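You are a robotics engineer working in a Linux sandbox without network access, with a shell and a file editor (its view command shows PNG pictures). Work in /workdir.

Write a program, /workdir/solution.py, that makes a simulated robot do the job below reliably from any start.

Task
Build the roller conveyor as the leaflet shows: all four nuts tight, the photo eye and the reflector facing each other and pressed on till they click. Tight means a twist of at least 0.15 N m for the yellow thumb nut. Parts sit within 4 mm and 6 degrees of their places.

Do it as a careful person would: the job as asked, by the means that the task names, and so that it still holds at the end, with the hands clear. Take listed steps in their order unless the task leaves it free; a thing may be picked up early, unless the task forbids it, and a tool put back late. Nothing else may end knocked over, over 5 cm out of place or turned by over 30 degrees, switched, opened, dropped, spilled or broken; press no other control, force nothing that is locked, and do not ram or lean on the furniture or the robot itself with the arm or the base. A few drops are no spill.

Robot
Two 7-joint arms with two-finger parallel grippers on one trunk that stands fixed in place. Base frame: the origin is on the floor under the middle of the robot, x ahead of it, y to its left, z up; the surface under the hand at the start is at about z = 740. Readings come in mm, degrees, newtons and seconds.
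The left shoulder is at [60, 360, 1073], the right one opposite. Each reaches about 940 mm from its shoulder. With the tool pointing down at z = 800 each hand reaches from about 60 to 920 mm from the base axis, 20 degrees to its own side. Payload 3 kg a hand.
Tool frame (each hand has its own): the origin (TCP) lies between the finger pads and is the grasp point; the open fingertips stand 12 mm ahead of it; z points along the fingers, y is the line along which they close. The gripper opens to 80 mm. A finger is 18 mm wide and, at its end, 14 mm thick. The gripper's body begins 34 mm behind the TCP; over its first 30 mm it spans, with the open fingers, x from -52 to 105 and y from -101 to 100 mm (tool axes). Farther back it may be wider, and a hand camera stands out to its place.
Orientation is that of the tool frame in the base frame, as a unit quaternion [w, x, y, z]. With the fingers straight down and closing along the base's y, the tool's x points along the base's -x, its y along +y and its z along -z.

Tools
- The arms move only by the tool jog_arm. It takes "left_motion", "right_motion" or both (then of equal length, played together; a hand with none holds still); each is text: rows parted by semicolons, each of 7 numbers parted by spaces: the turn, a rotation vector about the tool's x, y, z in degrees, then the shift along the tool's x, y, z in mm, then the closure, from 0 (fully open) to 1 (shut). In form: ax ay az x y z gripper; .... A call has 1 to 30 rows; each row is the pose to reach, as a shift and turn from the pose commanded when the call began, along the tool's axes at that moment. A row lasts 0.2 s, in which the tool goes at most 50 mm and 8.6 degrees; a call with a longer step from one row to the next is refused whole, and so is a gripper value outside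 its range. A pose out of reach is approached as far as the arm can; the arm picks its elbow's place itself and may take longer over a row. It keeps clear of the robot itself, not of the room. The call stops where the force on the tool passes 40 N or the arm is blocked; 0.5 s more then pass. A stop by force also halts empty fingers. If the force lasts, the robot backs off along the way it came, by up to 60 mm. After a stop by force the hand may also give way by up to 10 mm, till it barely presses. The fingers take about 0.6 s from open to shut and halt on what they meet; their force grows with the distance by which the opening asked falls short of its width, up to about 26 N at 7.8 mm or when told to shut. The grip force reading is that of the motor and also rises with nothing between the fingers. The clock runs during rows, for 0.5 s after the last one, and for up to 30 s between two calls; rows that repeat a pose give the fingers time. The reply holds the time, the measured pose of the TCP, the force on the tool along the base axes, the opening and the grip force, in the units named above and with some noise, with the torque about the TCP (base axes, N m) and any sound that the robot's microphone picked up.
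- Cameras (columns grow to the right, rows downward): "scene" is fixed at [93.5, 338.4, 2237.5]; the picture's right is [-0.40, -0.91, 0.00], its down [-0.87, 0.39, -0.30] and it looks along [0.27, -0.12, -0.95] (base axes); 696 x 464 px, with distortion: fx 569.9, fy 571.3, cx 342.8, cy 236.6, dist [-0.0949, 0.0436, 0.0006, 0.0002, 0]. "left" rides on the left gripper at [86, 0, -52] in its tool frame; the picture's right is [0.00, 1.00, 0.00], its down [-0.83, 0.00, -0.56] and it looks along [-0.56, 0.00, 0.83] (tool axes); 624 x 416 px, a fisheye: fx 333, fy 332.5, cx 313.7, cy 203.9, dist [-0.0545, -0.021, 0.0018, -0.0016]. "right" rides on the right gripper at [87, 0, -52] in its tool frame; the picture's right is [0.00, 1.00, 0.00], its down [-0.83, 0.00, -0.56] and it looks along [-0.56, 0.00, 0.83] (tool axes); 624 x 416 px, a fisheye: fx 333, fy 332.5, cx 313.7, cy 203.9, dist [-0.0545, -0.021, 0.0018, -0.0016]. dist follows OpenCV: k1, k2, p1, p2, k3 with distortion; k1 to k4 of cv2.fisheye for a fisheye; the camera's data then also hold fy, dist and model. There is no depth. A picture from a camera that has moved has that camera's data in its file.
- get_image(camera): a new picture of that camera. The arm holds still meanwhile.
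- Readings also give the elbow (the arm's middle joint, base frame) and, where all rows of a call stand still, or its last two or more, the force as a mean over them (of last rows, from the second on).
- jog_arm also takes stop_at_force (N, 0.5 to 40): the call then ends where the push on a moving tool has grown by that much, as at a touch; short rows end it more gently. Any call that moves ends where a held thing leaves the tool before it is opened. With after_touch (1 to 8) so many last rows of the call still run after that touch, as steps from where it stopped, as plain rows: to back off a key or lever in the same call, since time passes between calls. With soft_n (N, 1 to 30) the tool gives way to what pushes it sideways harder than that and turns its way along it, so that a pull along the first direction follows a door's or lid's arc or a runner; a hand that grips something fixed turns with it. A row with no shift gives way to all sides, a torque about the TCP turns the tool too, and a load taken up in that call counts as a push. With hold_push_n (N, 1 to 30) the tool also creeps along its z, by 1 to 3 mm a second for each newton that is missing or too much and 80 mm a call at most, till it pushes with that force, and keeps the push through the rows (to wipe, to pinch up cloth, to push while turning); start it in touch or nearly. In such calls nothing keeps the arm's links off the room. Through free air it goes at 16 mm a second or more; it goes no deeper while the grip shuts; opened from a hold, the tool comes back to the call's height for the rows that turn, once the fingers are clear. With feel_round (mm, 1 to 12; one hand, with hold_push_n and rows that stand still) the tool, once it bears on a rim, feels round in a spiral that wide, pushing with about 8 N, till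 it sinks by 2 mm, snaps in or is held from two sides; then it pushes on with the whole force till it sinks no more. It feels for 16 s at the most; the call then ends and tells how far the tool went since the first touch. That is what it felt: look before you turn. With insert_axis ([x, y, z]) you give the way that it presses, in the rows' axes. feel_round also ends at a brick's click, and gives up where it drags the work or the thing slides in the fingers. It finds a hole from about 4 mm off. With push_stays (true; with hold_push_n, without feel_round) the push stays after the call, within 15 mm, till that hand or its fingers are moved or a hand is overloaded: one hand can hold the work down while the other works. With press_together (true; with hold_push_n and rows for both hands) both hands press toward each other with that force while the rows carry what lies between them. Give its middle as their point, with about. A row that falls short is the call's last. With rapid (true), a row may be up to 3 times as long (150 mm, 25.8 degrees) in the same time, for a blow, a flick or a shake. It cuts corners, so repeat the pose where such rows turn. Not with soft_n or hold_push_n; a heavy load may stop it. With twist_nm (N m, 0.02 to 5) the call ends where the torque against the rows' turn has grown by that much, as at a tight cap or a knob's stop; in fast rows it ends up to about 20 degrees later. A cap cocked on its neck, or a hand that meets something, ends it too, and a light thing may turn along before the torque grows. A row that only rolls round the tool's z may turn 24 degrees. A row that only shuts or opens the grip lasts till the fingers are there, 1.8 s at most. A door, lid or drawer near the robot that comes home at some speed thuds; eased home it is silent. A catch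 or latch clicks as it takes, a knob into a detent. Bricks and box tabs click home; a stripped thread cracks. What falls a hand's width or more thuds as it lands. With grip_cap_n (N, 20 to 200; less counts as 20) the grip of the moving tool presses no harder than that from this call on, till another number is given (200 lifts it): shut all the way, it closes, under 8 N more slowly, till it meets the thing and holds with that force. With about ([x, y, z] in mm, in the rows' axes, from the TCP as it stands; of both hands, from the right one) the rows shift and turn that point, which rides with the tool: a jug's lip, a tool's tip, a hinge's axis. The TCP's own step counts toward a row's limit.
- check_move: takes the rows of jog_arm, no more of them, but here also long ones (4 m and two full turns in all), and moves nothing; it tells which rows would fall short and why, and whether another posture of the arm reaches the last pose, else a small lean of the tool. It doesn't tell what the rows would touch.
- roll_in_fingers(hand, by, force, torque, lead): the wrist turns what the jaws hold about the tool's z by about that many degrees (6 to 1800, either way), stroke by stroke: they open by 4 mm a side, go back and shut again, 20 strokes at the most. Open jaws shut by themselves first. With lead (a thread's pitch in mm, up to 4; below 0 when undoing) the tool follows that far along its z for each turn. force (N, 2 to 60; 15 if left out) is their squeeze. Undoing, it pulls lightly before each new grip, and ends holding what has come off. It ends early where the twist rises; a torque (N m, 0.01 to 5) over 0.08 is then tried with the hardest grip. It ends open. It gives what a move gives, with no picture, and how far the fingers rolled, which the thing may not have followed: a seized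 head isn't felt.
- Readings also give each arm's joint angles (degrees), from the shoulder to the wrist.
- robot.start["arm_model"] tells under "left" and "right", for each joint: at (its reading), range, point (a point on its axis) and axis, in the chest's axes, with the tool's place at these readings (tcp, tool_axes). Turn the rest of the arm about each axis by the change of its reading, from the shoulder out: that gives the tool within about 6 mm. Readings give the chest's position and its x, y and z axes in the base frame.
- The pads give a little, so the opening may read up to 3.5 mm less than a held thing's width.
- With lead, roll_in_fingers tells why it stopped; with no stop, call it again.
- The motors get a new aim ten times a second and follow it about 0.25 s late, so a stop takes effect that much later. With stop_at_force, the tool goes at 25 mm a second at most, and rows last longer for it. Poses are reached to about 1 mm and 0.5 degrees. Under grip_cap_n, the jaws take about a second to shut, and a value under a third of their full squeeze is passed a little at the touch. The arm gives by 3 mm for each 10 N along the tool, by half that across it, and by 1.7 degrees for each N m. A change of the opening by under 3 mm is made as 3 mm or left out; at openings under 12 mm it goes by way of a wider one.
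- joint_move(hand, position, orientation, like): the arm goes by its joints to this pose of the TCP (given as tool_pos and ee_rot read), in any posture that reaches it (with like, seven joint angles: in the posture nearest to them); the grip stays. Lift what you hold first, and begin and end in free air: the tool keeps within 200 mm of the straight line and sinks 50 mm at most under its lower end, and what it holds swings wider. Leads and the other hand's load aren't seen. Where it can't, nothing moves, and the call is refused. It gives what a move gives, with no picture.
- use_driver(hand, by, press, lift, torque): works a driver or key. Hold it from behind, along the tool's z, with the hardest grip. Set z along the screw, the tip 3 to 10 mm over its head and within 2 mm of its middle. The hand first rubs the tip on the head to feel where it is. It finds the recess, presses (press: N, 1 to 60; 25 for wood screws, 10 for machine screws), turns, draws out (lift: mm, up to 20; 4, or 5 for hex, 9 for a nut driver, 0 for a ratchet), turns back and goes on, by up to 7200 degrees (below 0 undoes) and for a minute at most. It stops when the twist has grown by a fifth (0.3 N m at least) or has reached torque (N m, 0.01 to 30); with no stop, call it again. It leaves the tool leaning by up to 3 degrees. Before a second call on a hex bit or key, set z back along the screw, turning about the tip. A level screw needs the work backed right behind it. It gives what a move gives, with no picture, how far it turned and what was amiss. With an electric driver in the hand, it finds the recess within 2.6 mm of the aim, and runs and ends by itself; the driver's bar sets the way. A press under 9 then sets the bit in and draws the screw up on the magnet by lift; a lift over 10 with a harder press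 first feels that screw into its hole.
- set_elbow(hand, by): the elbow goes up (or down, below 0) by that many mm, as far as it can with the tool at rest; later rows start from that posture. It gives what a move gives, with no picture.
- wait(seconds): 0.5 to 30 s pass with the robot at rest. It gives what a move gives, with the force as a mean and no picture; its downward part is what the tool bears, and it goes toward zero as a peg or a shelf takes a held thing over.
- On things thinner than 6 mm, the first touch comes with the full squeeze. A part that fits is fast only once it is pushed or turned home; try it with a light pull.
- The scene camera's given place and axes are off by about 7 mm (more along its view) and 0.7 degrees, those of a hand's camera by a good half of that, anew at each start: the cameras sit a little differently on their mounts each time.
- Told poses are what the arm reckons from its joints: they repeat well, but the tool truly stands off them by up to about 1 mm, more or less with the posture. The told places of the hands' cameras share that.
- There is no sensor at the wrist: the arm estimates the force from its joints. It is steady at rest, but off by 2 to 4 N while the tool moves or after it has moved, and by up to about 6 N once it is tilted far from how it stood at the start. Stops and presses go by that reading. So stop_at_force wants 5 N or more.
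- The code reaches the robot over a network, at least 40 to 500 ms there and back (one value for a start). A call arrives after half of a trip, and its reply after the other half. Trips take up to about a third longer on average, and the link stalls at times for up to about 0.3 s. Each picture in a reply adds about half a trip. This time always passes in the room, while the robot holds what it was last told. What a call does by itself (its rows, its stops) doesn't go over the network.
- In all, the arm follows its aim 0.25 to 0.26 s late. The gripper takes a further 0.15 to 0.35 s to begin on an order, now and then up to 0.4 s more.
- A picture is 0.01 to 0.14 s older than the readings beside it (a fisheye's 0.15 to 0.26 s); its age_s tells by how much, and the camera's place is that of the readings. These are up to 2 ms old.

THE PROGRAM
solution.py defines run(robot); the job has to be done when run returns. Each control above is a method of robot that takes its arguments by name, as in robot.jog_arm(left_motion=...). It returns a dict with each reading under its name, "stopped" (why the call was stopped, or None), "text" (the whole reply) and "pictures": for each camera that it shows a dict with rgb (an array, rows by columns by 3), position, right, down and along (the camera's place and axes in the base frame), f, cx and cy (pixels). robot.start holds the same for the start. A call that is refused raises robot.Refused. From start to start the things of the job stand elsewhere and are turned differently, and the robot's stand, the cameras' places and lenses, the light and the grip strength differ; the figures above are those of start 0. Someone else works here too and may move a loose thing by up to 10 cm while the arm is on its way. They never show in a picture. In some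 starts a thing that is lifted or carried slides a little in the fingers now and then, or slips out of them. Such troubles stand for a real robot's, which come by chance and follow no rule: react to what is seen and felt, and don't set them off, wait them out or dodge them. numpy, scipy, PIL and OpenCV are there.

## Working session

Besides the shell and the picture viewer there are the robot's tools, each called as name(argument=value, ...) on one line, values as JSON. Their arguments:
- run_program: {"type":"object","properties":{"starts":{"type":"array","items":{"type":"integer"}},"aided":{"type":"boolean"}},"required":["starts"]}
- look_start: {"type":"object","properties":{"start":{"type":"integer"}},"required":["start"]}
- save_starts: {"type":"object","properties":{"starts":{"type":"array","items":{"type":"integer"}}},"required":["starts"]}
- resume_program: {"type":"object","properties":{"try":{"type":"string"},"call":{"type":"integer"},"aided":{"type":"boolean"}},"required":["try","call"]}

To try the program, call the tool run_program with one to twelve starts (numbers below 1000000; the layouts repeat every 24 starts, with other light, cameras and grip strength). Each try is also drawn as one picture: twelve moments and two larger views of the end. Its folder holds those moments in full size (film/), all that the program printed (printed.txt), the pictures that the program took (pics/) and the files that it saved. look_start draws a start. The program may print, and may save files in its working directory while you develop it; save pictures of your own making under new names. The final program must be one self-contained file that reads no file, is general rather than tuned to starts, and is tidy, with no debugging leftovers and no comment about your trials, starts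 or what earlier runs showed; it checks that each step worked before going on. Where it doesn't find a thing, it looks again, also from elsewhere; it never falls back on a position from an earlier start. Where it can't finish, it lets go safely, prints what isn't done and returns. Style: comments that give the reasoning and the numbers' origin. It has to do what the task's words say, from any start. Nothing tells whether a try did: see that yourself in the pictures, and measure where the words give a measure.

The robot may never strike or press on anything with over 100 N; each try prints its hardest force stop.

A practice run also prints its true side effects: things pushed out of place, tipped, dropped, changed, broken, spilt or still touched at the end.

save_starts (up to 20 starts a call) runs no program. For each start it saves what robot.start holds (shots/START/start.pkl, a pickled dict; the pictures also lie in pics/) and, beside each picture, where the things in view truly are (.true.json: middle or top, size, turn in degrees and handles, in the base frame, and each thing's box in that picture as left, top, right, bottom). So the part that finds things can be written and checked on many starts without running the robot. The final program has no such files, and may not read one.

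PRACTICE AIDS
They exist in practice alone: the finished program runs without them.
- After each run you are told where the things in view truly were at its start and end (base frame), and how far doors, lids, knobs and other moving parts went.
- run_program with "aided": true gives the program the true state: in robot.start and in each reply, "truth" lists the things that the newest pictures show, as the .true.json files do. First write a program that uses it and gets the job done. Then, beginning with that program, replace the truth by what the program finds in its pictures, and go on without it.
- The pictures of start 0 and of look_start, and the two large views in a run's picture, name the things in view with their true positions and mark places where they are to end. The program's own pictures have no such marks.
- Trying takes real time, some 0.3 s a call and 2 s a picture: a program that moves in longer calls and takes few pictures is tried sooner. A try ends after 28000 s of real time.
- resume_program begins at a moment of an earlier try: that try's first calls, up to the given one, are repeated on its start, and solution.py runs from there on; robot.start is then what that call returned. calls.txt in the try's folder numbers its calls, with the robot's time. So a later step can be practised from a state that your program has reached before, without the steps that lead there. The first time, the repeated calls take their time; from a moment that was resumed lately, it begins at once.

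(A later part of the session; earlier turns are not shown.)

run_program(starts=[55,64,96,97,98,99,100,101,102,105,106,107])

```text
start 55: the program ran to its end; ended at 3978 s after 1900 calls; force stops 0; side effects: none; picture: runs/034_start55/film.png
truly, at the start (base frame, mm): grey roller middle [596.0, 457.0, 751.0], turned -46.0 degrees; grey roller middle [621.0, -450.0, 751.0], turned 99.0 degrees; grey roller middle [357.0, 439.0, 751.0], turned -32.0 degrees; grey roller middle [348.0, 271.0, 751.0], turned 41.0 degrees; grey roller middle [574.0, -213.0, 759.0], turned -101.0 degrees; blue roller middle [493.0, 235.0, 753.0], turned 16.0 degrees; grey roller middle [468.0, -456.0, 751.0], turned -132.0 degrees; blue roller middle [557.0, -298.0, 759.0], turned -101.0 degrees; white guide rail middle [290.0, -37.0, 748.0], turned -92.0 degrees; white guide rail middle [373.0, 28.0, 748.0], turned -86.0 degrees; red end stop middle [393.0, -218.0, 764.0], turned -96.0 degrees; yellow thumb nut middle [307.0, 179.0, 748.0], turned -148.0 degrees; yellow thumb nut middle [626.0, 135.0, 748.0], turned -134.0 degrees; yellow thumb nut middle [457.0, 329.0, 748.0], turned -15.0 degrees; yellow thumb nut middle [264.0, 240.0, 748.0], turned 135.0 degrees; black photo eye middle [335.0, -296.0, 752.0], turned 130.0 degrees
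truly, at the end (base frame, mm): grey roller middle [516.0, 41.0, 802.0], turned -90.0 degrees; grey roller middle [516.0, 2.0, 802.0], turned 90.0 degrees; grey roller middle [365.0, 364.0, 751.0], turned -90.0 degrees; grey roller middle [516.0, 78.0, 802.0], turned -90.0 degrees; grey roller middle [514.0, 116.0, 802.0], turned 90.0 degrees; blue roller middle [515.0, -36.0, 802.0], turned 90.0 degrees; grey roller middle [514.0, 155.0, 802.0], turned 90.0 degrees; blue roller middle [516.0, -73.0, 802.0], turned 90.0 degrees; white guide rail middle [463.0, 22.0, 818.0], turned 90.0 degrees; white guide rail middle [567.0, 22.0, 818.0], turned -90.0 degrees; red end stop middle [335.0, 111.0, 764.0], turned 150.0 degrees; yellow thumb nut middle [567.0, 136.0, 834.0], turned 162.0 degrees; yellow thumb nut middle [567.0, -92.0, 834.0], turned 108.0 degrees; yellow thumb nut middle [463.0, 136.0, 834.0], turned 18.0 degrees; yellow thumb nut middle [463.0, -92.0, 834.0], turned -53.0 degrees; orange reflector middle [334.0, 6.0, 752.0], turned -60.0 degrees
mounted 12 setbacks 29 ['no blue roller is to be seen', 'the grey roller could not be mounted'] |                      ^^^^^^^^^^^^^^^^^^^^^^^^^^^^^^^^^^^^^^^ | RuntimeError: call budget spent | [1901 3978s] end cpu 309

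start 64: the program ran to its end; ended at 3380 s after 1900 calls; force stops 0; side effects: roll stop is still touched; picture: runs/034_start64/film.png
truly, at the start (base frame, mm): grey roller middle [727.0, 425.0, 751.0], turned 152.0 degrees; grey roller middle [695.0, -315.0, 759.0], turned -95.0 degrees; grey roller middle [641.0, 240.0, 759.0], turned -95.0 degrees; grey roller middle [637.0, 196.0, 759.0], turned -95.0 degrees; grey roller middle [482.0, -264.0, 751.0], turned -26.0 degrees; blue roller middle [412.0, 265.0, 751.0], turned -177.0 degrees; grey roller middle [490.0, -480.0, 751.0], turned -158.0 degrees; blue roller middle [636.0, -268.0, 756.0], turned -91.0 degrees; white guide rail middle [425.0, -45.0, 748.0], turned -90.0 degrees; white guide rail middle [511.0, -27.0, 748.0], turned -89.0 degrees; red end stop middle [486.0, -369.0, 764.0], turned -82.0 degrees; yellow thumb nut middle [734.0, -135.0, 748.0], turned 157.0 degrees; yellow thumb nut middle [819.0, 295.0, 748.0], turned 79.0 degrees; yellow thumb nut middle [449.0, 152.0, 748.0], turned -27.0 degrees; yellow thumb nut middle [739.0, 17.0, 748.0], turned -116.0 degrees; black photo eye middle [384.0, -246.0, 752.0], turned 60.0 degrees
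truly, at the end (base frame, mm): grey roller middle [616.0, -9.0, 802.0], turned -90.0 degrees; grey roller middle [616.0, 28.0, 802.0], turned -90.0 degrees; grey roller middle [616.0, 66.0, 802.0], turned -90.0 degrees; grey roller middle [616.0, 104.0, 802.0], turned -90.0 degrees; grey roller middle [616.0, -48.0, 802.0], turned -90.0 degrees; blue roller middle [616.0, -85.0, 802.0], turned -89.0 degrees; grey roller middle [616.0, -124.0, 802.0], turned 90.0 degrees; blue roller middle [615.0, -170.0, 808.0], turned -121.0 degrees; white guide rail middle [667.0, -27.0, 818.0], turned -90.0 degrees; white guide rail middle [563.0, -29.0, 818.0], turned 90.0 degrees; red end stop middle [614.0, -198.0, 818.0], turned 89.0 degrees; yellow thumb nut middle [586.0, -64.0, 813.0], turned -68.0 degrees; yellow thumb nut middle [667.0, -142.0, 834.0], turned 31.0 degrees; yellow thumb nut middle [667.0, 86.0, 834.0], turned -40.0 degrees; yellow thumb nut middle [563.0, 86.0, 834.0], turned 118.0 degrees; black photo eye middle [384.0, -246.0, 752.0], turned 60.0 degrees
mounted 12 setbacks 13 ['no blue roller is to be seen', 'no thumb nut is to be seen'] |                      ^^^^^^^^^^^^^^^^^^^^^^^^^^^^^^^^^^^^^^^ | RuntimeError: call budget spent | [1901 3380s] end cpu 304

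start 96: the program ran to its end; ended at 2813 s after 1394 calls; force stops 0; side effects: none; picture: runs/034_start96/film.png
truly, at the start (base frame, mm): grey roller middle [755.0, 474.0, 751.0], turned 166.0 degrees; grey roller middle [534.0, -408.0, 751.0], turned 159.0 degrees; grey roller middle [626.0, 326.0, 759.0], turned -90.0 degrees; grey roller middle [541.0, 483.0, 751.0], turned -25.0 degrees; grey roller middle [597.0, -150.0, 759.0], turned -88.0 degrees; blue roller middle [595.0, 391.0, 759.0], turned -90.0 degrees; grey roller middle [480.0, -199.0, 751.0], turned -143.0 degrees; blue roller middle [761.0, -308.0, 751.0], turned 16.0 degrees; white guide rail middle [319.0, 144.0, 748.0], turned -91.0 degrees; white guide rail middle [437.0, 62.0, 748.0], turned -92.0 degrees; red end stop middle [397.0, -172.0, 764.0], turned -176.0 degrees; yellow thumb nut middle [471.0, 257.0, 748.0], turned 10.0 degrees; yellow thumb nut middle [394.0, 300.0, 748.0], turned -38.0 degrees; yellow thumb nut middle [431.0, 448.0, 748.0], turned 47.0 degrees; yellow thumb nut middle [373.0, 177.0, 748.0], turned -38.0 degrees; black photo eye middle [329.0, -81.0, 752.0], turned 20.0 degrees
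truly, at the end (base frame, mm): grey roller middle [566.0, 52.0, 802.0], turned -90.0 degrees; grey roller middle [569.0, -19.0, 764.0], turned 142.0 degrees; grey roller middle [565.0, 128.0, 802.0], turned -90.0 degrees; grey roller middle [566.0, 90.0, 802.0], turned 90.0 degrees; grey roller middle [566.0, 167.0, 802.0], turned 90.0 degrees; blue roller middle [565.0, -62.0, 802.0], turned -90.0 degrees; grey roller middle [566.0, -24.0, 802.0], turned 90.0 degrees; blue roller middle [566.0, 15.0, 802.0], turned -90.0 degrees; white guide rail middle [618.0, 71.0, 818.0], turned -90.0 degrees; white guide rail middle [513.0, 72.0, 818.0], turned -90.0 degrees; red end stop middle [566.0, -96.0, 811.0], turned -90.0 degrees; yellow thumb nut middle [581.0, 147.0, 813.0], turned 161.0 degrees; yellow thumb nut middle [513.0, 186.0, 834.0], turned -94.0 degrees; yellow thumb nut middle [617.0, -42.0, 834.0], turned -89.0 degrees; yellow thumb nut middle [617.0, 186.0, 834.0], turned -98.0 degrees; black photo eye middle [482.0, 15.0, 837.0], turned -90.0 degrees
mounted 15 setbacks 6 ['no grey roller is to be seen', 'no thumb nut can be reached'] | [1394 2813s] end cpu 462

start 97: the program ran to its end; ended at 3780 s after 1806 calls; force stops 0; side effects: roll cradle1 was pushed out of place; picture: runs/034_start97/film.png
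truly, at the start (base frame, mm): grey roller middle [806.0, 359.0, 751.0], turned 135.0 degrees; grey roller middle [473.0, -405.0, 751.0], turned 69.0 degrees; grey roller middle [488.0, 472.0, 751.0], turned -53.0 degrees; grey roller middle [727.0, 109.0, 751.0], turned 177.0 degrees; grey roller middle [398.0, -279.0, 751.0], turned 28.0 degrees; blue roller middle [405.0, 262.0, 751.0], turned -95.0 degrees; grey roller middle [712.0, -461.0, 751.0], turned 121.0 degrees; blue roller middle [607.0, -187.0, 751.0], turned -88.0 degrees; white guide rail middle [417.0, -19.0, 748.0], turned -100.0 degrees; white guide rail middle [489.0, 11.0, 748.0], turned -94.0 degrees; red end stop middle [735.0, -96.0, 764.0], turned -5.0 degrees; yellow thumb nut middle [515.0, 210.0, 748.0], turned -13.0 degrees; yellow thumb nut middle [381.0, 188.0, 748.0], turned -90.0 degrees; yellow thumb nut middle [459.0, 196.0, 748.0], turned 176.0 degrees; yellow thumb nut middle [557.0, 378.0, 748.0], turned 50.0 degrees; black photo eye middle [497.0, -228.0, 752.0], turned -117.0 degrees
truly, at the end (base frame, mm): grey roller middle [616.0, 41.0, 802.0], turned 90.0 degrees; grey roller middle [616.0, 78.0, 802.0], turned 90.0 degrees; grey roller middle [616.0, -72.0, 802.0], turned -90.0 degrees; grey roller middle [616.0, 155.0, 802.0], turned 90.0 degrees; grey roller middle [616.0, 117.0, 802.0], turned -90.0 degrees; blue roller middle [616.0, -34.0, 802.0], turned -90.0 degrees; grey roller middle [616.0, 3.0, 802.0], turned 90.0 degrees; blue roller middle [616.0, -112.0, 802.0], turned -90.0 degrees; white guide rail middle [667.0, 21.0, 818.0], turned 90.0 degrees; white guide rail middle [564.0, 22.0, 818.0], turned -90.0 degrees; red end stop middle [798.0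, -288.0, 763.0], turned 84.0 degrees; yellow thumb nut middle [667.0, 136.0, 834.0], turned -59.0 degrees; yellow thumb nut middle [667.0, -92.0, 834.0], turned -145.0 degrees; yellow thumb nut middle [469.0, 162.0, 748.0], turned -37.0 degrees; yellow thumb nut middle [563.0, 136.0, 834.0], turned -69.0 degrees; black photo eye middle [532.0, -35.0, 837.0], turned -90.0 degrees
mounted 15 setbacks 7 ['no thumb nut is to be seen', 'no end stop is to be seen'] | [1806 3779s] end cpu 509

start 98: the program ran to its end; ended at 1872 s after 1045 calls; force stops 0; side effects: none; picture: runs/034_start98/film.png
truly, at the start (base frame, mm): grey roller middle [873.0, 378.0, 751.0], turned -110.0 degrees; grey roller middle [782.0, -296.0, 751.0], turned -53.0 degrees; grey roller middle [508.0, 363.0, 751.0], turned -141.0 degrees; grey roller middle [513.0, 257.0, 751.0], turned -112.0 degrees; grey roller middle [689.0, -186.0, 751.0], turned -90.0 degrees; blue roller middle [429.0, 333.0, 751.0], turned -1.0 degrees; grey roller middle [874.0, -338.0, 751.0], turned 161.0 degrees; blue roller middle [516.0, -270.0, 751.0], turned -31.0 degrees; white guide rail middle [485.0, -6.0, 748.0], turned -87.0 degrees; white guide rail middle [550.0, -26.0, 748.0], turned -95.0 degrees; red end stop middle [488.0, -378.0, 764.0], turned -87.0 degrees; yellow thumb nut middle [440.0, 177.0, 748.0], turned -175.0 degrees; yellow thumb nut middle [592.0, 337.0, 748.0], turned -124.0 degrees; yellow thumb nut middle [791.0, 269.0, 748.0], turned 154.0 degrees; yellow thumb nut middle [602.0, 243.0, 748.0], turned -170.0 degrees; black photo eye middle [610.0, -400.0, 752.0], turned -77.0 degrees
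truly, at the end (base frame, mm): grey roller middle [666.0, 116.0, 802.0], turned -90.0 degrees; grey roller middle [666.0, -73.0, 802.0], turned -90.0 degrees; grey roller middle [666.0, 2.0, 802.0], turned -90.0 degrees; grey roller middle [666.0, 40.0, 802.0], turned -90.0 degrees; grey roller middle [665.0, 155.0, 802.0], turned 90.0 degrees; blue roller middle [666.0, -34.0, 802.0], turned 90.0 degrees; grey roller middle [666.0, 78.0, 802.0], turned 90.0 degrees; blue roller middle [665.0, -112.0, 802.0], turned 90.0 degrees; white guide rail middle [717.0, 22.0, 818.0], turned -90.0 degrees; white guide rail middle [595.0, -65.0, 761.0], turned -93.0 degrees; red end stop middle [638.0, -205.0, 758.0], turned -90.0 degrees; yellow thumb nut middle [440.0, 177.0, 748.0], turned -175.0 degrees; yellow thumb nut middle [592.0, 337.0, 748.0], turned -124.0 degrees; yellow thumb nut middle [791.0, 269.0, 748.0], turned 154.0 degrees; yellow thumb nut middle [602.0, 243.0, 748.0], turned -170.0 degrees; black photo eye middle [582.0, -35.0, 837.0], turned -90.0 degrees
mounted 11 setbacks 5 ['no guide rail can be reached', 'no end stop is to be seen'] | [1045 1872s] end cpu 336

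start 99: the program ran to its end; ended at 1966 s after 1002 calls; force stops 0; side effects: none; picture: runs/034_start99/film.png
truly, at the start (base frame, mm): grey roller middle [529.0, 278.0, 759.0], turned -85.0 degrees; grey roller middle [642.0, -395.0, 751.0], turned -49.0 degrees; grey roller middle [586.0, 199.0, 751.0], turned 84.0 degrees; grey roller middle [688.0, 304.0, 751.0], turned 0.0 degrees; grey roller middle [457.0, -237.0, 751.0], turned -175.0 degrees; blue roller middle [542.0, 346.0, 759.0], turned -84.0 degrees; grey roller middle [477.0, -446.0, 751.0], turned -175.0 degrees; blue roller middle [332.0, -440.0, 751.0], turned 86.0 degrees; white guide rail middle [307.0, 31.0, 748.0], turned 99.0 degrees; white guide rail middle [397.0, -6.0, 748.0], turned -90.0 degrees; red end stop middle [390.0, -264.0, 764.0], turned -71.0 degrees; yellow thumb nut middle [501.0, 455.0, 748.0], turned 101.0 degrees; yellow thumb nut middle [380.0, 338.0, 748.0], turned -109.0 degrees; yellow thumb nut middle [325.0, 328.0, 748.0], turned 157.0 degrees; yellow thumb nut middle [424.0, 269.0, 748.0], turned -69.0 degrees; black photo eye middle [589.0, -191.0, 752.0], turned 2.0 degrees
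truly, at the end (base frame, mm): grey roller middle [515.0, 40.0, 802.0], turned -90.0 degrees; grey roller middle [515.0, 3.0, 802.0], turned -91.0 degrees; grey roller middle [515.0, 155.0, 802.0], turned 90.0 degrees; grey roller middle [515.0, -74.0, 802.0], turned 90.0 degrees; grey roller middle [514.0, 116.0, 802.0], turned -90.0 degrees; blue roller middle [515.0, -36.0, 802.0], turned -90.0 degrees; grey roller middle [515.0, 79.0, 802.0], turned 90.0 degrees; blue roller middle [515.0, -112.0, 802.0], turned 90.0 degrees; white guide rail middle [566.0, 21.0, 818.0], turned 90.0 degrees; white guide rail middle [463.0, 22.0, 818.0], turned -90.0 degrees; red end stop middle [511.0, -204.0, 750.0], turned -90.0 degrees; yellow thumb nut middle [567.0, 136.0, 834.0], turned -31.0 degrees; yellow thumb nut middle [567.0, -92.0, 834.0], turned 131.0 degrees; yellow thumb nut middle [463.0, 136.0, 834.0], turned 54.0 degrees; yellow thumb nut middle [491.0, 64.0, 812.0], turned -23.0 degrees; black photo eye middle [432.0, -35.0, 837.0], turned -89.0 degrees
mounted 15 setbacks 7 ['no thumb nut can be reached', 'no end stop can be reached'] | [1002 1966s] end cpu 218

start 100: the program ran to its end; ended at 2150 s after 1024 calls; force stops 1, the hardest at 41 N; side effects: none; picture: runs/034_start100/film.png
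truly, at the start (base frame, mm): grey roller middle [647.0, 460.0, 751.0], turned -72.0 degrees; grey roller middle [423.0, -354.0, 751.0], turned 54.0 degrees; grey roller middle [570.0, 295.0, 759.0], turned -89.0 degrees; grey roller middle [570.0, 251.0, 759.0], turned -89.0 degrees; grey roller middle [407.0, -222.0, 751.0], turned 66.0 degrees; blue roller middle [269.0, 244.0, 751.0], turned 178.0 degrees; grey roller middle [756.0, -287.0, 751.0], turned -2.0 degrees; blue roller middle [650.0, -425.0, 751.0], turned 27.0 degrees; white guide rail middle [335.0, 58.0, 748.0], turned -90.0 degrees; white guide rail middle [375.0, 6.0, 748.0], turned -92.0 degrees; red end stop middle [298.0, -333.0, 764.0], turned -19.0 degrees; yellow thumb nut middle [419.0, 444.0, 748.0], turned -86.0 degrees; yellow thumb nut middle [292.0, 113.0, 748.0], turned -35.0 degrees; yellow thumb nut middle [385.0, 238.0, 748.0], turned -62.0 degrees; yellow thumb nut middle [470.0, 203.0, 748.0], turned 13.0 degrees; black photo eye middle [358.0, -471.0, 752.0], turned 23.0 degrees
truly, at the end (base frame, mm): grey roller middle [515.0, 40.0, 802.0], turned -90.0 degrees; grey roller middle [516.0, 2.0, 802.0], turned 90.0 degrees; grey roller middle [515.0, -74.0, 802.0], turned -90.0 degrees; grey roller middle [515.0, 155.0, 802.0], turned 90.0 degrees; grey roller middle [516.0, 117.0, 802.0], turned 90.0 degrees; blue roller middle [515.0, -112.0, 802.0], turned 90.0 degrees; grey roller middle [516.0, 78.0, 802.0], turned 90.0 degrees; blue roller middle [515.0, -35.0, 802.0], turned -90.0 degrees; white guide rail middle [567.0, 22.0, 818.0], turned -90.0 degrees; white guide rail middle [463.0, 22.0, 818.0], turned -90.0 degrees; red end stop middle [516.0, -146.0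, 811.0], turned -90.0 degrees; yellow thumb nut middle [567.0, 136.0, 834.0], turned 158.0 degrees; yellow thumb nut middle [463.0, -92.0, 834.0], turned -108.0 degrees; yellow thumb nut middle [567.0, -92.0, 834.0], turned -116.0 degrees; yellow thumb nut middle [463.0, 136.0, 834.0], turned 158.0 degrees; black photo eye middle [432.0, -35.0, 837.0], turned -90.0 degrees
mounted 17 setbacks 6 [] | [1024 2150s] end cpu 108

start 101: the program ran to its end; ended at 3359 s after 1669 calls; force stops 0; side effects: none; picture: runs/034_start101/film.png
truly, at the start (base frame, mm): grey roller middle [537.0, 197.0, 751.0], turned -90.0 degrees; grey roller middle [501.0, -271.0, 759.0], turned -85.0 degrees; grey roller middle [634.0, 286.0, 751.0], turned -10.0 degrees; grey roller middle [345.0, 368.0, 751.0], turned -108.0 degrees; grey roller middle [448.0, -195.0, 751.0], turned 104.0 degrees; blue roller middle [543.0, 427.0, 751.0], turned -90.0 degrees; grey roller middle [709.0, -416.0, 751.0], turned -116.0 degrees; blue roller middle [505.0, -315.0, 759.0], turned -85.0 degrees; white guide rail middle [343.0, -190.0, 748.0], turned -86.0 degrees; white guide rail middle [282.0, 8.0, 748.0], turned 95.0 degrees; red end stop middle [375.0, -406.0, 764.0], turned -91.0 degrees; yellow thumb nut middle [390.0, 82.0, 748.0], turned 120.0 degrees; yellow thumb nut middle [447.0, 262.0, 748.0], turned -110.0 degrees; yellow thumb nut middle [395.0, 196.0, 748.0], turned -48.0 degrees; yellow thumb nut middle [324.0, 232.0, 748.0], turned -136.0 degrees; black photo eye middle [396.0, -126.0, 752.0], turned 80.0 degrees
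truly, at the end (base frame, mm): grey roller middle [516.0, 117.0, 802.0], turned -90.0 degrees; grey roller middle [516.0, -73.0, 802.0], turned -90.0 degrees; grey roller middle [516.0, 40.0, 802.0], turned 90.0 degrees; grey roller middle [515.0, 79.0, 802.0], turned -90.0 degrees; grey roller middle [514.0, 156.0, 802.0], turned -90.0 degrees; blue roller middle [515.0, -111.0, 802.0], turned 90.0 degrees; grey roller middle [516.0, 2.0, 802.0], turned -90.0 degrees; blue roller middle [514.0, -34.0, 802.0], turned -90.0 degrees; white guide rail middle [568.0, 22.0, 818.0], turned -90.0 degrees; white guide rail middle [332.0, 154.0, 748.0], turned 65.0 degrees; red end stop middle [515.0, -146.0, 811.0], turned -90.0 degrees; yellow thumb nut middle [567.0, -92.0, 834.0], turned 154.0 degrees; yellow thumb nut middle [463.0, 136.0, 834.0], turned -122.0 degrees; yellow thumb nut middle [498.0, 58.0, 812.0], turned -1.0 degrees; yellow thumb nut middle [567.0, 136.0, 834.0], turned 114.0 degrees; black photo eye middle [432.0, -35.0, 837.0], turned -90.0 degrees
mounted 16 setbacks 14 ['no thumb nut can be reached'] | [1669 3359s] end cpu 861

start 102: the program ran to its end; ended at 3467 s after 1490 calls; force stops 0; side effects: none; picture: runs/034_start102/film.png
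truly, at the start (base frame, mm): grey roller middle [385.0, 394.0, 751.0], turned 144.0 degrees; grey roller middle [418.0, -266.0, 751.0], turned 29.0 degrees; grey roller middle [697.0, 280.0, 759.0], turned -56.0 degrees; grey roller middle [497.0, 324.0, 751.0], turned -165.0 degrees; grey roller middle [595.0, -195.0, 759.0], turned -90.0 degrees; blue roller middle [662.0, 507.0, 751.0], turned -136.0 degrees; grey roller middle [590.0, -436.0, 751.0], turned -141.0 degrees; blue roller middle [608.0, -143.0, 751.0], turned -94.0 degrees; white guide rail middle [385.0, 74.0, 748.0], turned -91.0 degrees; white guide rail middle [433.0, 66.0, 748.0], turned -96.0 degrees; red end stop middle [382.0, -152.0, 764.0], turned 121.0 degrees; yellow thumb nut middle [564.0, 267.0, 748.0], turned -165.0 degrees; yellow thumb nut middle [338.0, 148.0, 748.0], turned -129.0 degrees; yellow thumb nut middle [403.0, 260.0, 748.0], turned -176.0 degrees; yellow thumb nut middle [528.0, 501.0, 748.0], turned -16.0 degrees; black photo eye middle [506.0, -424.0, 752.0], turned -23.0 degrees
truly, at the end (base frame, mm): grey roller middle [566.0, 166.0, 802.0], turned -90.0 degrees; grey roller middle [566.0, -23.0, 802.0], turned -91.0 degrees; grey roller middle [565.0, 128.0, 802.0], turned 90.0 degrees; grey roller middle [565.0, 53.0, 802.0], turned -90.0 degrees; grey roller middle [566.0, 205.0, 802.0], turned 90.0 degrees; blue roller middle [565.0, 16.0, 802.0], turned -90.0 degrees; grey roller middle [565.0, 90.0, 802.0], turned 90.0 degrees; blue roller middle [566.0, -60.0, 802.0], turned -90.0 degrees; white guide rail middle [617.0, 72.0, 818.0], turned -90.0 degrees; white guide rail middle [513.0, 72.0, 818.0], turned 90.0 degrees; red end stop middle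 [585.0, -93.0, 810.0], turned 116.0 degrees; yellow thumb nut middle [513.0, 186.0, 834.0], turned 162.0 degrees; yellow thumb nut middle [617.0, 186.0, 834.0], turned -170.0 degrees; yellow thumb nut middle [617.0, -42.0, 834.0], turned 134.0 degrees; yellow thumb nut middle [652.0, 613.0, 752.0], turned -145.0 degrees; black photo eye middle [482.0, 15.0, 837.0], turned -90.0 degrees
mounted 14 setbacks 5 ['the thumb nut could not be mounted', 'no end stop is to be seen', 'no reflector can be reached'] | [1490 3467s] end cpu 1242

start 105: the program ran to its end; ended at 2570 s after 1103 calls; force stops 0; side effects: none; picture: runs/034_start105/film.png
truly, at the start (base frame, mm): grey roller middle [509.0, 272.0, 751.0], turned 90.0 degrees; grey roller middle [632.0, -155.0, 751.0], turned -90.0 degrees; grey roller middle [667.0, 257.0, 751.0], turned -73.0 degrees; grey roller middle [533.0, 447.0, 751.0], turned 7.0 degrees; grey roller middle [449.0, -396.0, 751.0], turned 39.0 degrees; blue roller middle [645.0, 391.0, 759.0], turned -90.0 degrees; grey roller middle [835.0, -313.0, 751.0], turned -18.0 degrees; blue roller middle [638.0, -426.0, 751.0], turned -78.0 degrees; white guide rail middle [415.0, 38.0, 748.0], turned -80.0 degrees; white guide rail middle [482.0, 61.0, 748.0], turned -89.0 degrees; red end stop middle [401.0, -216.0, 764.0], turned -174.0 degrees; yellow thumb nut middle [819.0, 461.0, 748.0], turned 125.0 degrees; yellow thumb nut middle [823.0, 391.0, 748.0], turned 68.0 degrees; yellow thumb nut middle [509.0, 321.0, 748.0], turned 39.0 degrees; yellow thumb nut middle [633.0, 515.0, 748.0], turned -34.0 degrees; black photo eye middle [475.0, -184.0, 752.0], turned -18.0 degrees
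truly, at the end (base frame, mm): grey roller middle [616.0, -23.0, 802.0], turned 90.0 degrees; grey roller middle [616.0, 166.0, 802.0], turned -90.0 degrees; grey roller middle [615.0, 128.0, 802.0], turned -90.0 degrees; grey roller middle [615.0, 52.0, 802.0], turned 90.0 degrees; grey roller middle [616.0, 90.0, 802.0], turned -90.0 degrees; blue roller middle [615.0, 16.0, 802.0], turned -90.0 degrees; grey roller middle [615.0, 206.0, 802.0], turned 90.0 degrees; blue roller middle [616.0, -62.0, 802.0], turned -90.0 degrees; white guide rail middle [668.0, 72.0, 818.0], turned -90.0 degrees; white guide rail middle [563.0, 72.0, 818.0], turned -90.0 degrees; red end stop middle [615.0, -95.0, 811.0], turned 90.0 degrees; yellow thumb nut middle [667.0, 186.0, 834.0], turned 2.0 degrees; yellow thumb nut middle [563.0, 186.0, 834.0], turned -62.0 degrees; yellow thumb nut middle [667.0, -42.0, 834.0], turned -18.0 degrees; yellow thumb nut middle [563.0, -42.0, 834.0], turned 139.0 degrees; black photo eye middle [532.0, 15.0, 837.0], turned -90.0 degrees
mounted 17 setbacks 6 [] | [1103 2570s] end cpu 118

start 106: the program ran to its end; ended at 3929 s after 1900 calls; force stops 0; side effects: none; picture: runs/034_start106/film.png
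truly, at the start (base frame, mm): grey roller middle [542.0, 377.0, 751.0], turned 154.0 degrees; grey roller middle [693.0, -300.0, 759.0], turned -102.0 degrees; grey roller middle [675.0, 262.0, 759.0], turned -92.0 degrees; grey roller middle [669.0, 177.0, 751.0], turned -83.0 degrees; grey roller middle [702.0, -258.0, 759.0], turned -102.0 degrees; blue roller middle [676.0, 306.0, 759.0], turned -92.0 degrees; grey roller middle [643.0, -475.0, 751.0], turned 16.0 degrees; blue roller middle [852.0, -402.0, 751.0], turned 77.0 degrees; white guide rail middle [497.0, -83.0, 748.0], turned -99.0 degrees; white guide rail middle [561.0, -97.0, 748.0], turned 90.0 degrees; red end stop middle [535.0, -460.0, 764.0], turned -60.0 degrees; yellow thumb nut middle [516.0, 151.0, 748.0], turned 78.0 degrees; yellow thumb nut middle [434.0, 135.0, 748.0], turned 45.0 degrees; yellow thumb nut middle [444.0, 274.0, 748.0], turned 80.0 degrees; yellow thumb nut middle [774.0, 205.0, 748.0], turned -128.0 degrees; black photo eye middle [571.0, -287.0, 752.0], turned 178.0 degrees
truly, at the end (base frame, mm): grey roller middle [707.0, 83.0, 764.0], turned -159.0 degrees; grey roller middle [665.0, -10.0, 802.0], turned -90.0 degrees; grey roller middle [666.0, -123.0, 802.0], turned -90.0 degrees; grey roller middle [666.0, 67.0, 802.0], turned -90.0 degrees; grey roller middle [666.0, 28.0, 802.0], turned -90.0 degrees; blue roller middle [666.0, -161.0, 802.0], turned -90.0 degrees; grey roller middle [665.0, -48.0, 802.0], turned -90.0 degrees; blue roller middle [666.0, -86.0, 802.0], turned 90.0 degrees; white guide rail middle [717.0, -29.0, 818.0], turned -90.0 degrees; white guide rail middle [613.0, -29.0, 818.0], turned -90.0 degrees; red end stop middle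 [666.0, -196.0, 811.0], turned -90.0 degrees; yellow thumb nut middle [717.0, 86.0, 834.0], turned 20.0 degrees; yellow thumb nut middle [717.0, -142.0, 834.0], turned -7.0 degrees; yellow thumb nut middle [613.0, 86.0, 834.0], turned -5.0 degrees; yellow thumb nut middle [618.0, 45.0, 761.0], turned -38.0 degrees; black photo eye middle [486.0, 12.0, 752.0], turned -5.0 degrees
mounted 14 setbacks 9 ['no grey roller is to be seen', 'no thumb nut is to be seen'] |                      ^^^^^^^^^^^^^^^^^^^^^^^^^^^^^^^^^^^^^^^ | RuntimeError: call budget spent | [1901 3929s] end cpu 632

start 107: the program ran to its end; ended at 3800 s after 1900 calls; force stops 0; side effects: none; picture: runs/034_start107/film.png
truly, at the start (base frame, mm): grey roller middle [712.0, 518.0, 751.0], turned 93.0 degrees; grey roller middle [777.0, -441.0, 751.0], turned -23.0 degrees; grey roller middle [702.0, 358.0, 759.0], turned -94.0 degrees; grey roller middle [518.0, 429.0, 751.0], turned -89.0 degrees; grey roller middle [555.0, -20.0, 751.0], turned 1.0 degrees; blue roller middle [705.0, 402.0, 759.0], turned -94.0 degrees; grey roller middle [695.0, -325.0, 759.0], turned -90.0 degrees; blue roller middle [497.0, -204.0, 751.0], turned -9.0 degrees; white guide rail middle [494.0, 46.0, 748.0], turned -93.0 degrees; white guide rail middle [592.0, 249.0, 748.0], turned -178.0 degrees; red end stop middle [428.0, -75.0, 764.0], turned 173.0 degrees; yellow thumb nut middle [436.0, 68.0, 748.0], turned 146.0 degrees; yellow thumb nut middle [434.0, 121.0, 748.0], turned 103.0 degrees; yellow thumb nut middle [412.0, 230.0, 748.0], turned 30.0 degrees; yellow thumb nut middle [530.0, 317.0, 748.0], turned 0.0 degrees; black photo eye middle [633.0, -419.0, 752.0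], turned 125.0 degrees
truly, at the end (base frame, mm): grey roller middle [666.0, 54.0, 802.0], turned 90.0 degrees; grey roller middle [665.0, 130.0, 802.0], turned 90.0 degrees; grey roller middle [665.0, -23.0, 802.0], turned -90.0 degrees; grey roller middle [654.0, 34.0, 816.0], turned -88.0 degrees; grey roller middle [666.0, 167.0, 802.0], turned 90.0 degrees; blue roller middle [665.0, -62.0, 802.0], turned -90.0 degrees; grey roller middle [666.0, 91.0, 802.0], turned -90.0 degrees; blue roller middle [665.0, 14.0, 802.0], turned -90.0 degrees; white guide rail middle [718.0, 72.0, 818.0], turned -90.0 degrees; white guide rail middle [542.0, 81.0, 790.0], turned 51.0 degrees; red end stop middle [665.0, -96.0, 811.0], turned -90.0 degrees; yellow thumb nut middle [436.0, 68.0, 748.0], turned 146.0 degrees; yellow thumb nut middle [434.0, 121.0, 748.0], turned 103.0 degrees; yellow thumb nut middle [411.0, 230.0, 748.0], turned 29.0 degrees; yellow thumb nut middle [530.0, 317.0, 748.0], turned 0.0 degrees; black photo eye middle [500.0, -152.0, 752.0], turned -174.0 degrees
mounted 10 setbacks 12 ['no grey roller is to be seen', 'no guide rail is to be seen'] |                      ^^^^^^^^^^^^^^^^^^^^^^^^^^^^^^^^^^^^^^^ | RuntimeError: call budget spent | [1901 3800s] end cpu 551
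```

```bash
cd /workdir; ls; wc -l src/*.py; cat dev/lg.py
```

```text
dev
pics
runs
shots
solution.py
src
src_bak_1400
src_bak_1730
start0
view
    86 src/10_geometry.py
    13 src/15_sizes.py
   115 src/20_camera.py
   107 src/25_solids.py
    72 src/30_kin.py
   149 src/35_arm.py
   117 src/40_plate.py
   194 src/45_shapes.py
   125 src/50_parts.py
   182 src/55_search.py
   355 src/60_planner.py
    64 src/65_pilot.py
   240 src/70_lookout.py
   301 src/80_builder.py
  2120 total
import sys,re,glob
# lg.py RUN FROM TO : compact log
d=sorted(glob.glob(f'/workdir/runs/*start{sys.argv[1]}'))[-1] if '_' not in sys.argv[1] else '/workdir/runs/'+sys.argv[1]
a,b=(int(x) for x in (sys.argv[2:4] or (0,99999))); n=0
for l in open(d+'/log.txt'):
    m=re.match(r'\[(\d+) \d+s\]',l)
    if m: n=int(m[1]); l=f'{n}'+l[m.end():]
    if not a<=n<=b or '  found' in l and n<140 or 'refit tray' in l or '! j' in l and 'heard' not in l: continue
    l=re.sub(r'stopped in row \d+ \(\w+ hand\): |; the commanded.*?(?=heard|$)|\(the readings.*|the \w+ arm was stopped: | cpu \d+','',l.rstrip())
    print(re.sub(r' +',' ',l).replace('[ ','[').replace('Trying again','RETRY')[:140])
```

```bash
cd /workdir; cat src/80_builder.py
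```

```text
class Builder:
    """Takes the parts to their seats in the leaflet's order, and checks each before the next."""

    def __init__(self, robot):
        self.site = Site()
        self.arms = [Arm(robot, side) for side in ("left", "right")]
        self.planner = Planner(self.site, self.arms)
        self.pilot = Pilot(self.site, self.arms)
        self.lookout = Lookout(self.site, self.arms, self.planner, self.pilot)

    def close_in(self, move, hand, opening):
        """Brings the hand over its pose at a thing, with two looks on the way. Returns that pose, corrected."""
        arm, thing, planned, views = move.arm, move.thing, move.thing.T, []
        self.pilot.travel(arm, shifted(hand, 110 * Z))
        arm.fingers(opening)
        for height, reach in ((110, 130), (40, 45)):
            if views:
                arm.move(shifted(thing.T @ inv(planned) @ hand, height * Z))
            views.append(arm.look())
            self.lookout.refresh(views, hand[:3, 3], reach + thing.boxes().gap(hand[:3, 3]))
            shift, turn = apart(thing.T @ inv(planned) @ hand, hand)
            if thing not in self.site.loose or shift > 10 or turn > 10:
                raise Setback(f"the {thing.kind.name} does not lie as it did")
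        return thing.T @ inv(planned) @ hand

    @staticmethod
    def descend(arm, hand, room):
        """The last stretch down beside a thing: as exact as the room asks, and ended by a light touch."""
        arm.settle(shifted(hand, 25 * Z), np.clip(room / 3, 0.4, 1.0))
        if arm.lower(hand[2, 3], 8, 20) and arm.T[2, 3] > hand[2, 3] + 1.5:
            arm.move(shifted(arm.aim, 30 * Z))
            raise Setback(f"the {arm.side} fingers met something on their way down")

    def widest(self, thing, hand, width, least, most):
        """The opening that leaves the fingers as much room to the part as to its neighbours, and that room."""
        obstacles, openings = self.site.obstacles(thing), np.arange(width + least, min(width + most, 80) + 1, 1.0)
        rooms = [min(hand_boxes(o).clearance(hand[None], obstacles, 12.0)[0], (o - width) / 2) for o in openings]
        return openings[np.argmax(rooms)], max(rooms)

    def pick(self, move):
        arm, thing = move.arm, move.thing
        grip = inv(move.take) @ thing.T
        opening, _ = self.widest(thing, move.take, move.width, 4, 22)
        hand = self.close_in(move, move.take, opening)
        better, room = self.widest(thing, hand, move.width, 4, 22)
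        if room < 0.7:
            raise Setback(f"there is no room for the fingers at the {thing.kind.name}")
        if abs(better - opening) >= 3:          # the gripper makes no smaller steps
            arm.fingers(better)
        self.descend(arm, hand, room)
        arm.fingers(0)
        if not -3 < arm.width - move.width < 2:
            width = arm.width
            arm.fingers(max(better, width + 4))
            raise Setback(f"the fingers closed to {width} mm and not on the {thing.kind.name}")
        arm.load, arm.grip = thing, shifted(grip, (inv(arm.T) @ thing.T - grip)[:3, 3] * (1, 0, 1))

    def carry(self, arm, hand):
        arm.move(shifted(arm.aim, 20 * Z), 50)      # slowly while it is among its neighbours
        self.pilot.travel(arm, hand)

    def release(self, arm):
        """Opens the fingers as far as there is room, and draws them off along their pads."""
        opening, _ = self.widest(arm.load, arm.T, arm.width + 1, 2.5, 12)
        arm.load = None
        arm.fingers(opening)
        across = arm.aim[:3, 1]
        arm.move(shifted(arm.aim, 15 * unit(Z - across[2] * across)), 40)
        arm.move(shifted(arm.aim, 45 * Z))

    def put_down(self, arm, target):
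        """Sets the load on the bench by touch, and looks how it has come to lie."""
        thing = arm.load
        self.carry(arm, shifted(target @ inv(arm.grip), 45 * Z))
        seen = self.lookout.sight_load(arm, arm.look())
        hand = target @ inv(arm.grip)
        arm.move(shifted(hand, 40 * Z), 50)
        arm.lower(hand[2, 3] - 2, 6)
        if seen and arm.T[2, 3] > hand[2, 3] + 5 and thing.misses < 6:
            arm.move(shifted(arm.aim, 30 * Z))
            raise Setback(f"something lies where the {thing.kind.name} was to go")
        thing.T = settled(thing.kind, target)
        self.release(arm)
        self.lookout.refresh([arm.look()], target[:3, 3], 10)

    def hand_over(self, giver, held, hand):
        """Holds the load out at one pose for the other hand to take at the other, and to set upright on the bench."""
        taker, = (arm for arm in self.arms if arm is not giver)
        width = giver.load.kind.widths[0]
        self.carry(giver, held)
        back = pose((0, 0, -170))       # from this far the hands have room to turn
        self.pilot.fly(taker, hand @ back)
        taker.fingers(width + 14)
        try:
            taker.move(hand @ pose((0, 0, -30)))
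            taker.move(hand, stop_at_force=10)
            taker.fingers(0)
            if abs(taker.width - width) > 3:
                taker.fingers(width + 14)
                raise Setback(f"the other hand has not got the {giver.load.kind.name}")
            taker.load, taker.grip, giver.load = giver.load, inv(taker.T) @ giver.T @ giver.grip, None
            giver.fingers(giver.width + 12)
        finally:
            empty = giver if taker.load else taker
            empty.move(empty.aim @ back)
        self.pilot.park(giver)
        self.put_down(taker, self.planner.resting_place(taker))

    def push(self, move):
        """Slides a thing along the bench with the shut fingers."""
        arm, thing = move.arm, move.thing
        start = self.close_in(move, move.start, 0)
        stroke = start[:3, :3] @ move.start[:3, :3].T @ move.stroke
        path = np.array([shifted(start, share * stroke) for share in np.linspace(0, 1, 9)])
        room = hand_boxes(0).clearance(path, self.site.obstacles(thing), 3.0).min()
        if room < 0.3:
            raise Setback(f"there is no room to push the {thing.kind.name}")
        self.descend(arm, start, room)
        stopped = arm.glide(shifted(arm.aim, stroke), 20, stop_at_force=10)
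        way = unit(stroke)
        thing.T = shifted(thing.T, max((arm.T - start)[:3, 3] @ way - 3, 0) * way)
        arm.move(shifted(arm.aim, -2 * way + 2 * Z), 20)
        arm.move(shifted(arm.aim, 90 * Z))
        self.lookout.refresh([arm.look()], thing.T[:3, 3], 90)
        if stopped:
            raise Setback(f"the {thing.kind.name} does not slide freely")

    def mount(self, arm, target, seat):
        """Gets the held part into its seat and checks it there."""
        site, thing = self.site, arm.load
        hand = target @ inv(arm.grip)
        # A part that was left in or on its seat needs only to be pressed or screwed home.
        if apart(arm.T, shifted(hand, 3 * Z))[0] > 7 or not self.engage(arm, hand):
            self.offer(arm, target)
        tight = thing.kind is not NUT or self.tighten(arm)
        thing.T = site.plate @ seat
        site.loose.remove(thing)
        site.mounted.append(thing)
        self.release(arm)
        if not self.lookout.check_seat(thing, [arm.look()]):
            raise Setback(f"the {thing.kind.name} does not sit in its place")
        if not tight:
            raise GivenUp("a nut does not get tight")

    def offer(self, arm, target):
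        """Carries the held part over its seat and lowers it in, with frame and part sighted in one picture."""
        kind, plate = arm.load.kind, self.site.plate
        place = inv(plate) @ target
        self.carry(arm, shifted(target @ inv(arm.grip), (kind.rise + 45) * Z))
        # The picture leaves most doubt along the hand's x, which is near its line of sight.
        for aside in ((0, 0), (0, 0), (1, 0), (-1, 0), (0, 0.8), (0, -0.8), (2, 0), (-2, 0)):
            view = arm.look()
            plate = self.lookout.sight_frame(view, plate)
            if not self.lookout.sight_load(arm, view):
                raise Setback(f"the {kind.name} is not in the fingers as it should be")
            hand = plate @ place @ inv(arm.grip)
            hand = shifted(hand, level_frame(hand)[:3, :2] @ aside)
            arm.settle(shifted(hand, kind.rise * Z), 0.35)
            if self.engage(arm, hand):
                return
            arm.move(shifted(arm.aim, kind.rise * Z), 30)
            arm.move(shifted(hand, (kind.rise + 45) * Z))
        raise Setback(f"the {kind.name} does not go into its seat")

    @staticmethod
    def engage(arm, hand):
        """Goes down till the part bears. Tells whether it is deep enough, has clicked or has caught its thread."""
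        kind = arm.load.kind
        arm.lower(hand[2, 3] - kind.push / 3, kind.push, 10)        # the arm gives 3 mm for 10 N
        if kind in SENSORS and 4 < arm.T[2, 3] - hand[2, 3] < 11:   # on the top of its post, 8 mm over the seat
            arm.feel_in(kind.push + 5)
        if kind is NUT and arm.T[2, 3] < hand[2, 3] + 12:           # a nut meets its stud 6.5 mm over the rail
            arm.glide(arm.turned(90), 200, hold_push_n=4)
            arm.resync()
            return arm.is_held_fast()
        if kind not in SENSORS:
            return arm.T[2, 3] < hand[2, 3] + 2.5
        for force in (20, 26):
            if "snap" not in arm.heard and arm.T[2, 3] < hand[2, 3] + 5:
                arm.lower(arm.aim[2, 3] - force / 3, force, 8)
        return "snap" in arm.heard

    @staticmethod
    def tighten(arm):
        """Runs the nut down its six turns, 900 degrees to a call, and wrings it till it takes more than the task asks."""
        for call in range(8):
            stopped = arm.roll(1800 if call < 2 else 400)
            if arm.width < 5:
                return False
            # The roll's own stop goes by a noisy reading and may leave less than the 0.15 N m.
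            if (stopped or call >= 2) and arm.wring() > 0.18:
                return True
        return False

    def recover(self):
        """After a setback: puts down what a hand still holds, and finds anew the things that were concerned."""
        site = self.site
        for arm in self.arms:
            if arm.load and arm.width < 5:
                arm.load.T, arm.load = arm.T, None
            if arm.load:
                with self.attempt(arm.load):
                    self.put_down(arm, self.planner.resting_place(arm))
        while site.doubts:
            thing, spot = site.doubts.pop()
            if thing in site.loose:
                site.strike_off(thing)
            self.lookout.review(spot)
        self.lookout.search()

    @contextmanager
    def attempt(self, thing):
        """Notes a setback against the thing and the place where it was."""
        spot = thing.T[:3, 3]
        try:
            yield
        except Setback:
            thing.misses += 1
            self.site.doubts = [(thing, spot)]
            raise

    def perform(self, move, seat=None):
        with self.attempt(move.thing):
            if isinstance(move, Push):
                return self.push(move)
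            self.pick(move)
            if isinstance(move, Handover):
                self.hand_over(move.arm, *move.hands)
            elif seat is None:
                self.put_down(move.arm, move.target)
            else:
                self.mount(move.arm, move.target, seat)

    def fill(self, kind, seat, seats):
        """Gets a part of this kind into the seat, one of the seats of a step, whatever has to be moved first."""
        site, planner, precautions, searches = self.site, self.planner, 4 * (seat is seats[0]), 3
        for _ in range(24):
            try:
                self.recover()
                things = [thing for thing in site.loose if thing.kind is kind]
                if not things and not searches:
                    raise GivenUp(f"no {kind.name} is to be seen")
                if not things:
                    searches -= 1
                    self.lookout.take_stock(planner.dice.uniform(-60, 60, 2))
                    continue
                move, mounts = precautions and planner.precaution(kind, seats), False
                precautions = precautions - 1 if move else 0
                if not move:
                    move, mounts = planner.next_move(things, seat)
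                move = move or planner.make_room(things)
                if not move:
                    raise GivenUp(f"no {kind.name} can be reached")
                self.perform(move, seat if mounts else None)
                if mounts:
                    return
            except Setback as setback:
                print("Trying again:", setback)
        raise GivenUp(f"the {kind.name} could not be mounted")

    def build(self):
        persist(self.lookout.take_bearings)
        persist(self.lookout.take_stock)
        for task in self.site.empty_seats():
            self.fill(*task)

    def stand_down(self):
        """Puts down what a hand still holds, if need be just where it is, and takes both hands away."""
        for arm in self.arms:
            with suppress(GivenUp):
                persist(lambda: arm.load and self.put_down(arm, self.planner.resting_place(arm)))
            if arm.load:
                with suppress(Setback):
                    arm.lower(BENCH, 6)
                    self.release(arm)
        with suppress(GivenUp):
            persist(lambda: self.pilot.park(*self.arms))


def persist(step):
    """Tries a step up to three times."""
    for _ in range(3):
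        try:
            return step()
        except Setback as setback:
            reason = str(setback)
            print("Trying again:", reason)
    raise GivenUp(reason)


def run(robot):
    builder = Builder(robot)
    try:
        builder.build()
        print("The conveyor is built.")
    except GivenUp as reason:
        site = builder.site
        left = Counter(kind.name for kind, _, _ in site.empty_seats()) if site.steps else {kind.name: kind.count for kind in PARTS}
        print(f"Not finished: {reason}. Not mounted:", ", ".join(f"{n} x {name}" for name, n in left.items()) or "nothing")
    finally:
        builder.stand_down()
```

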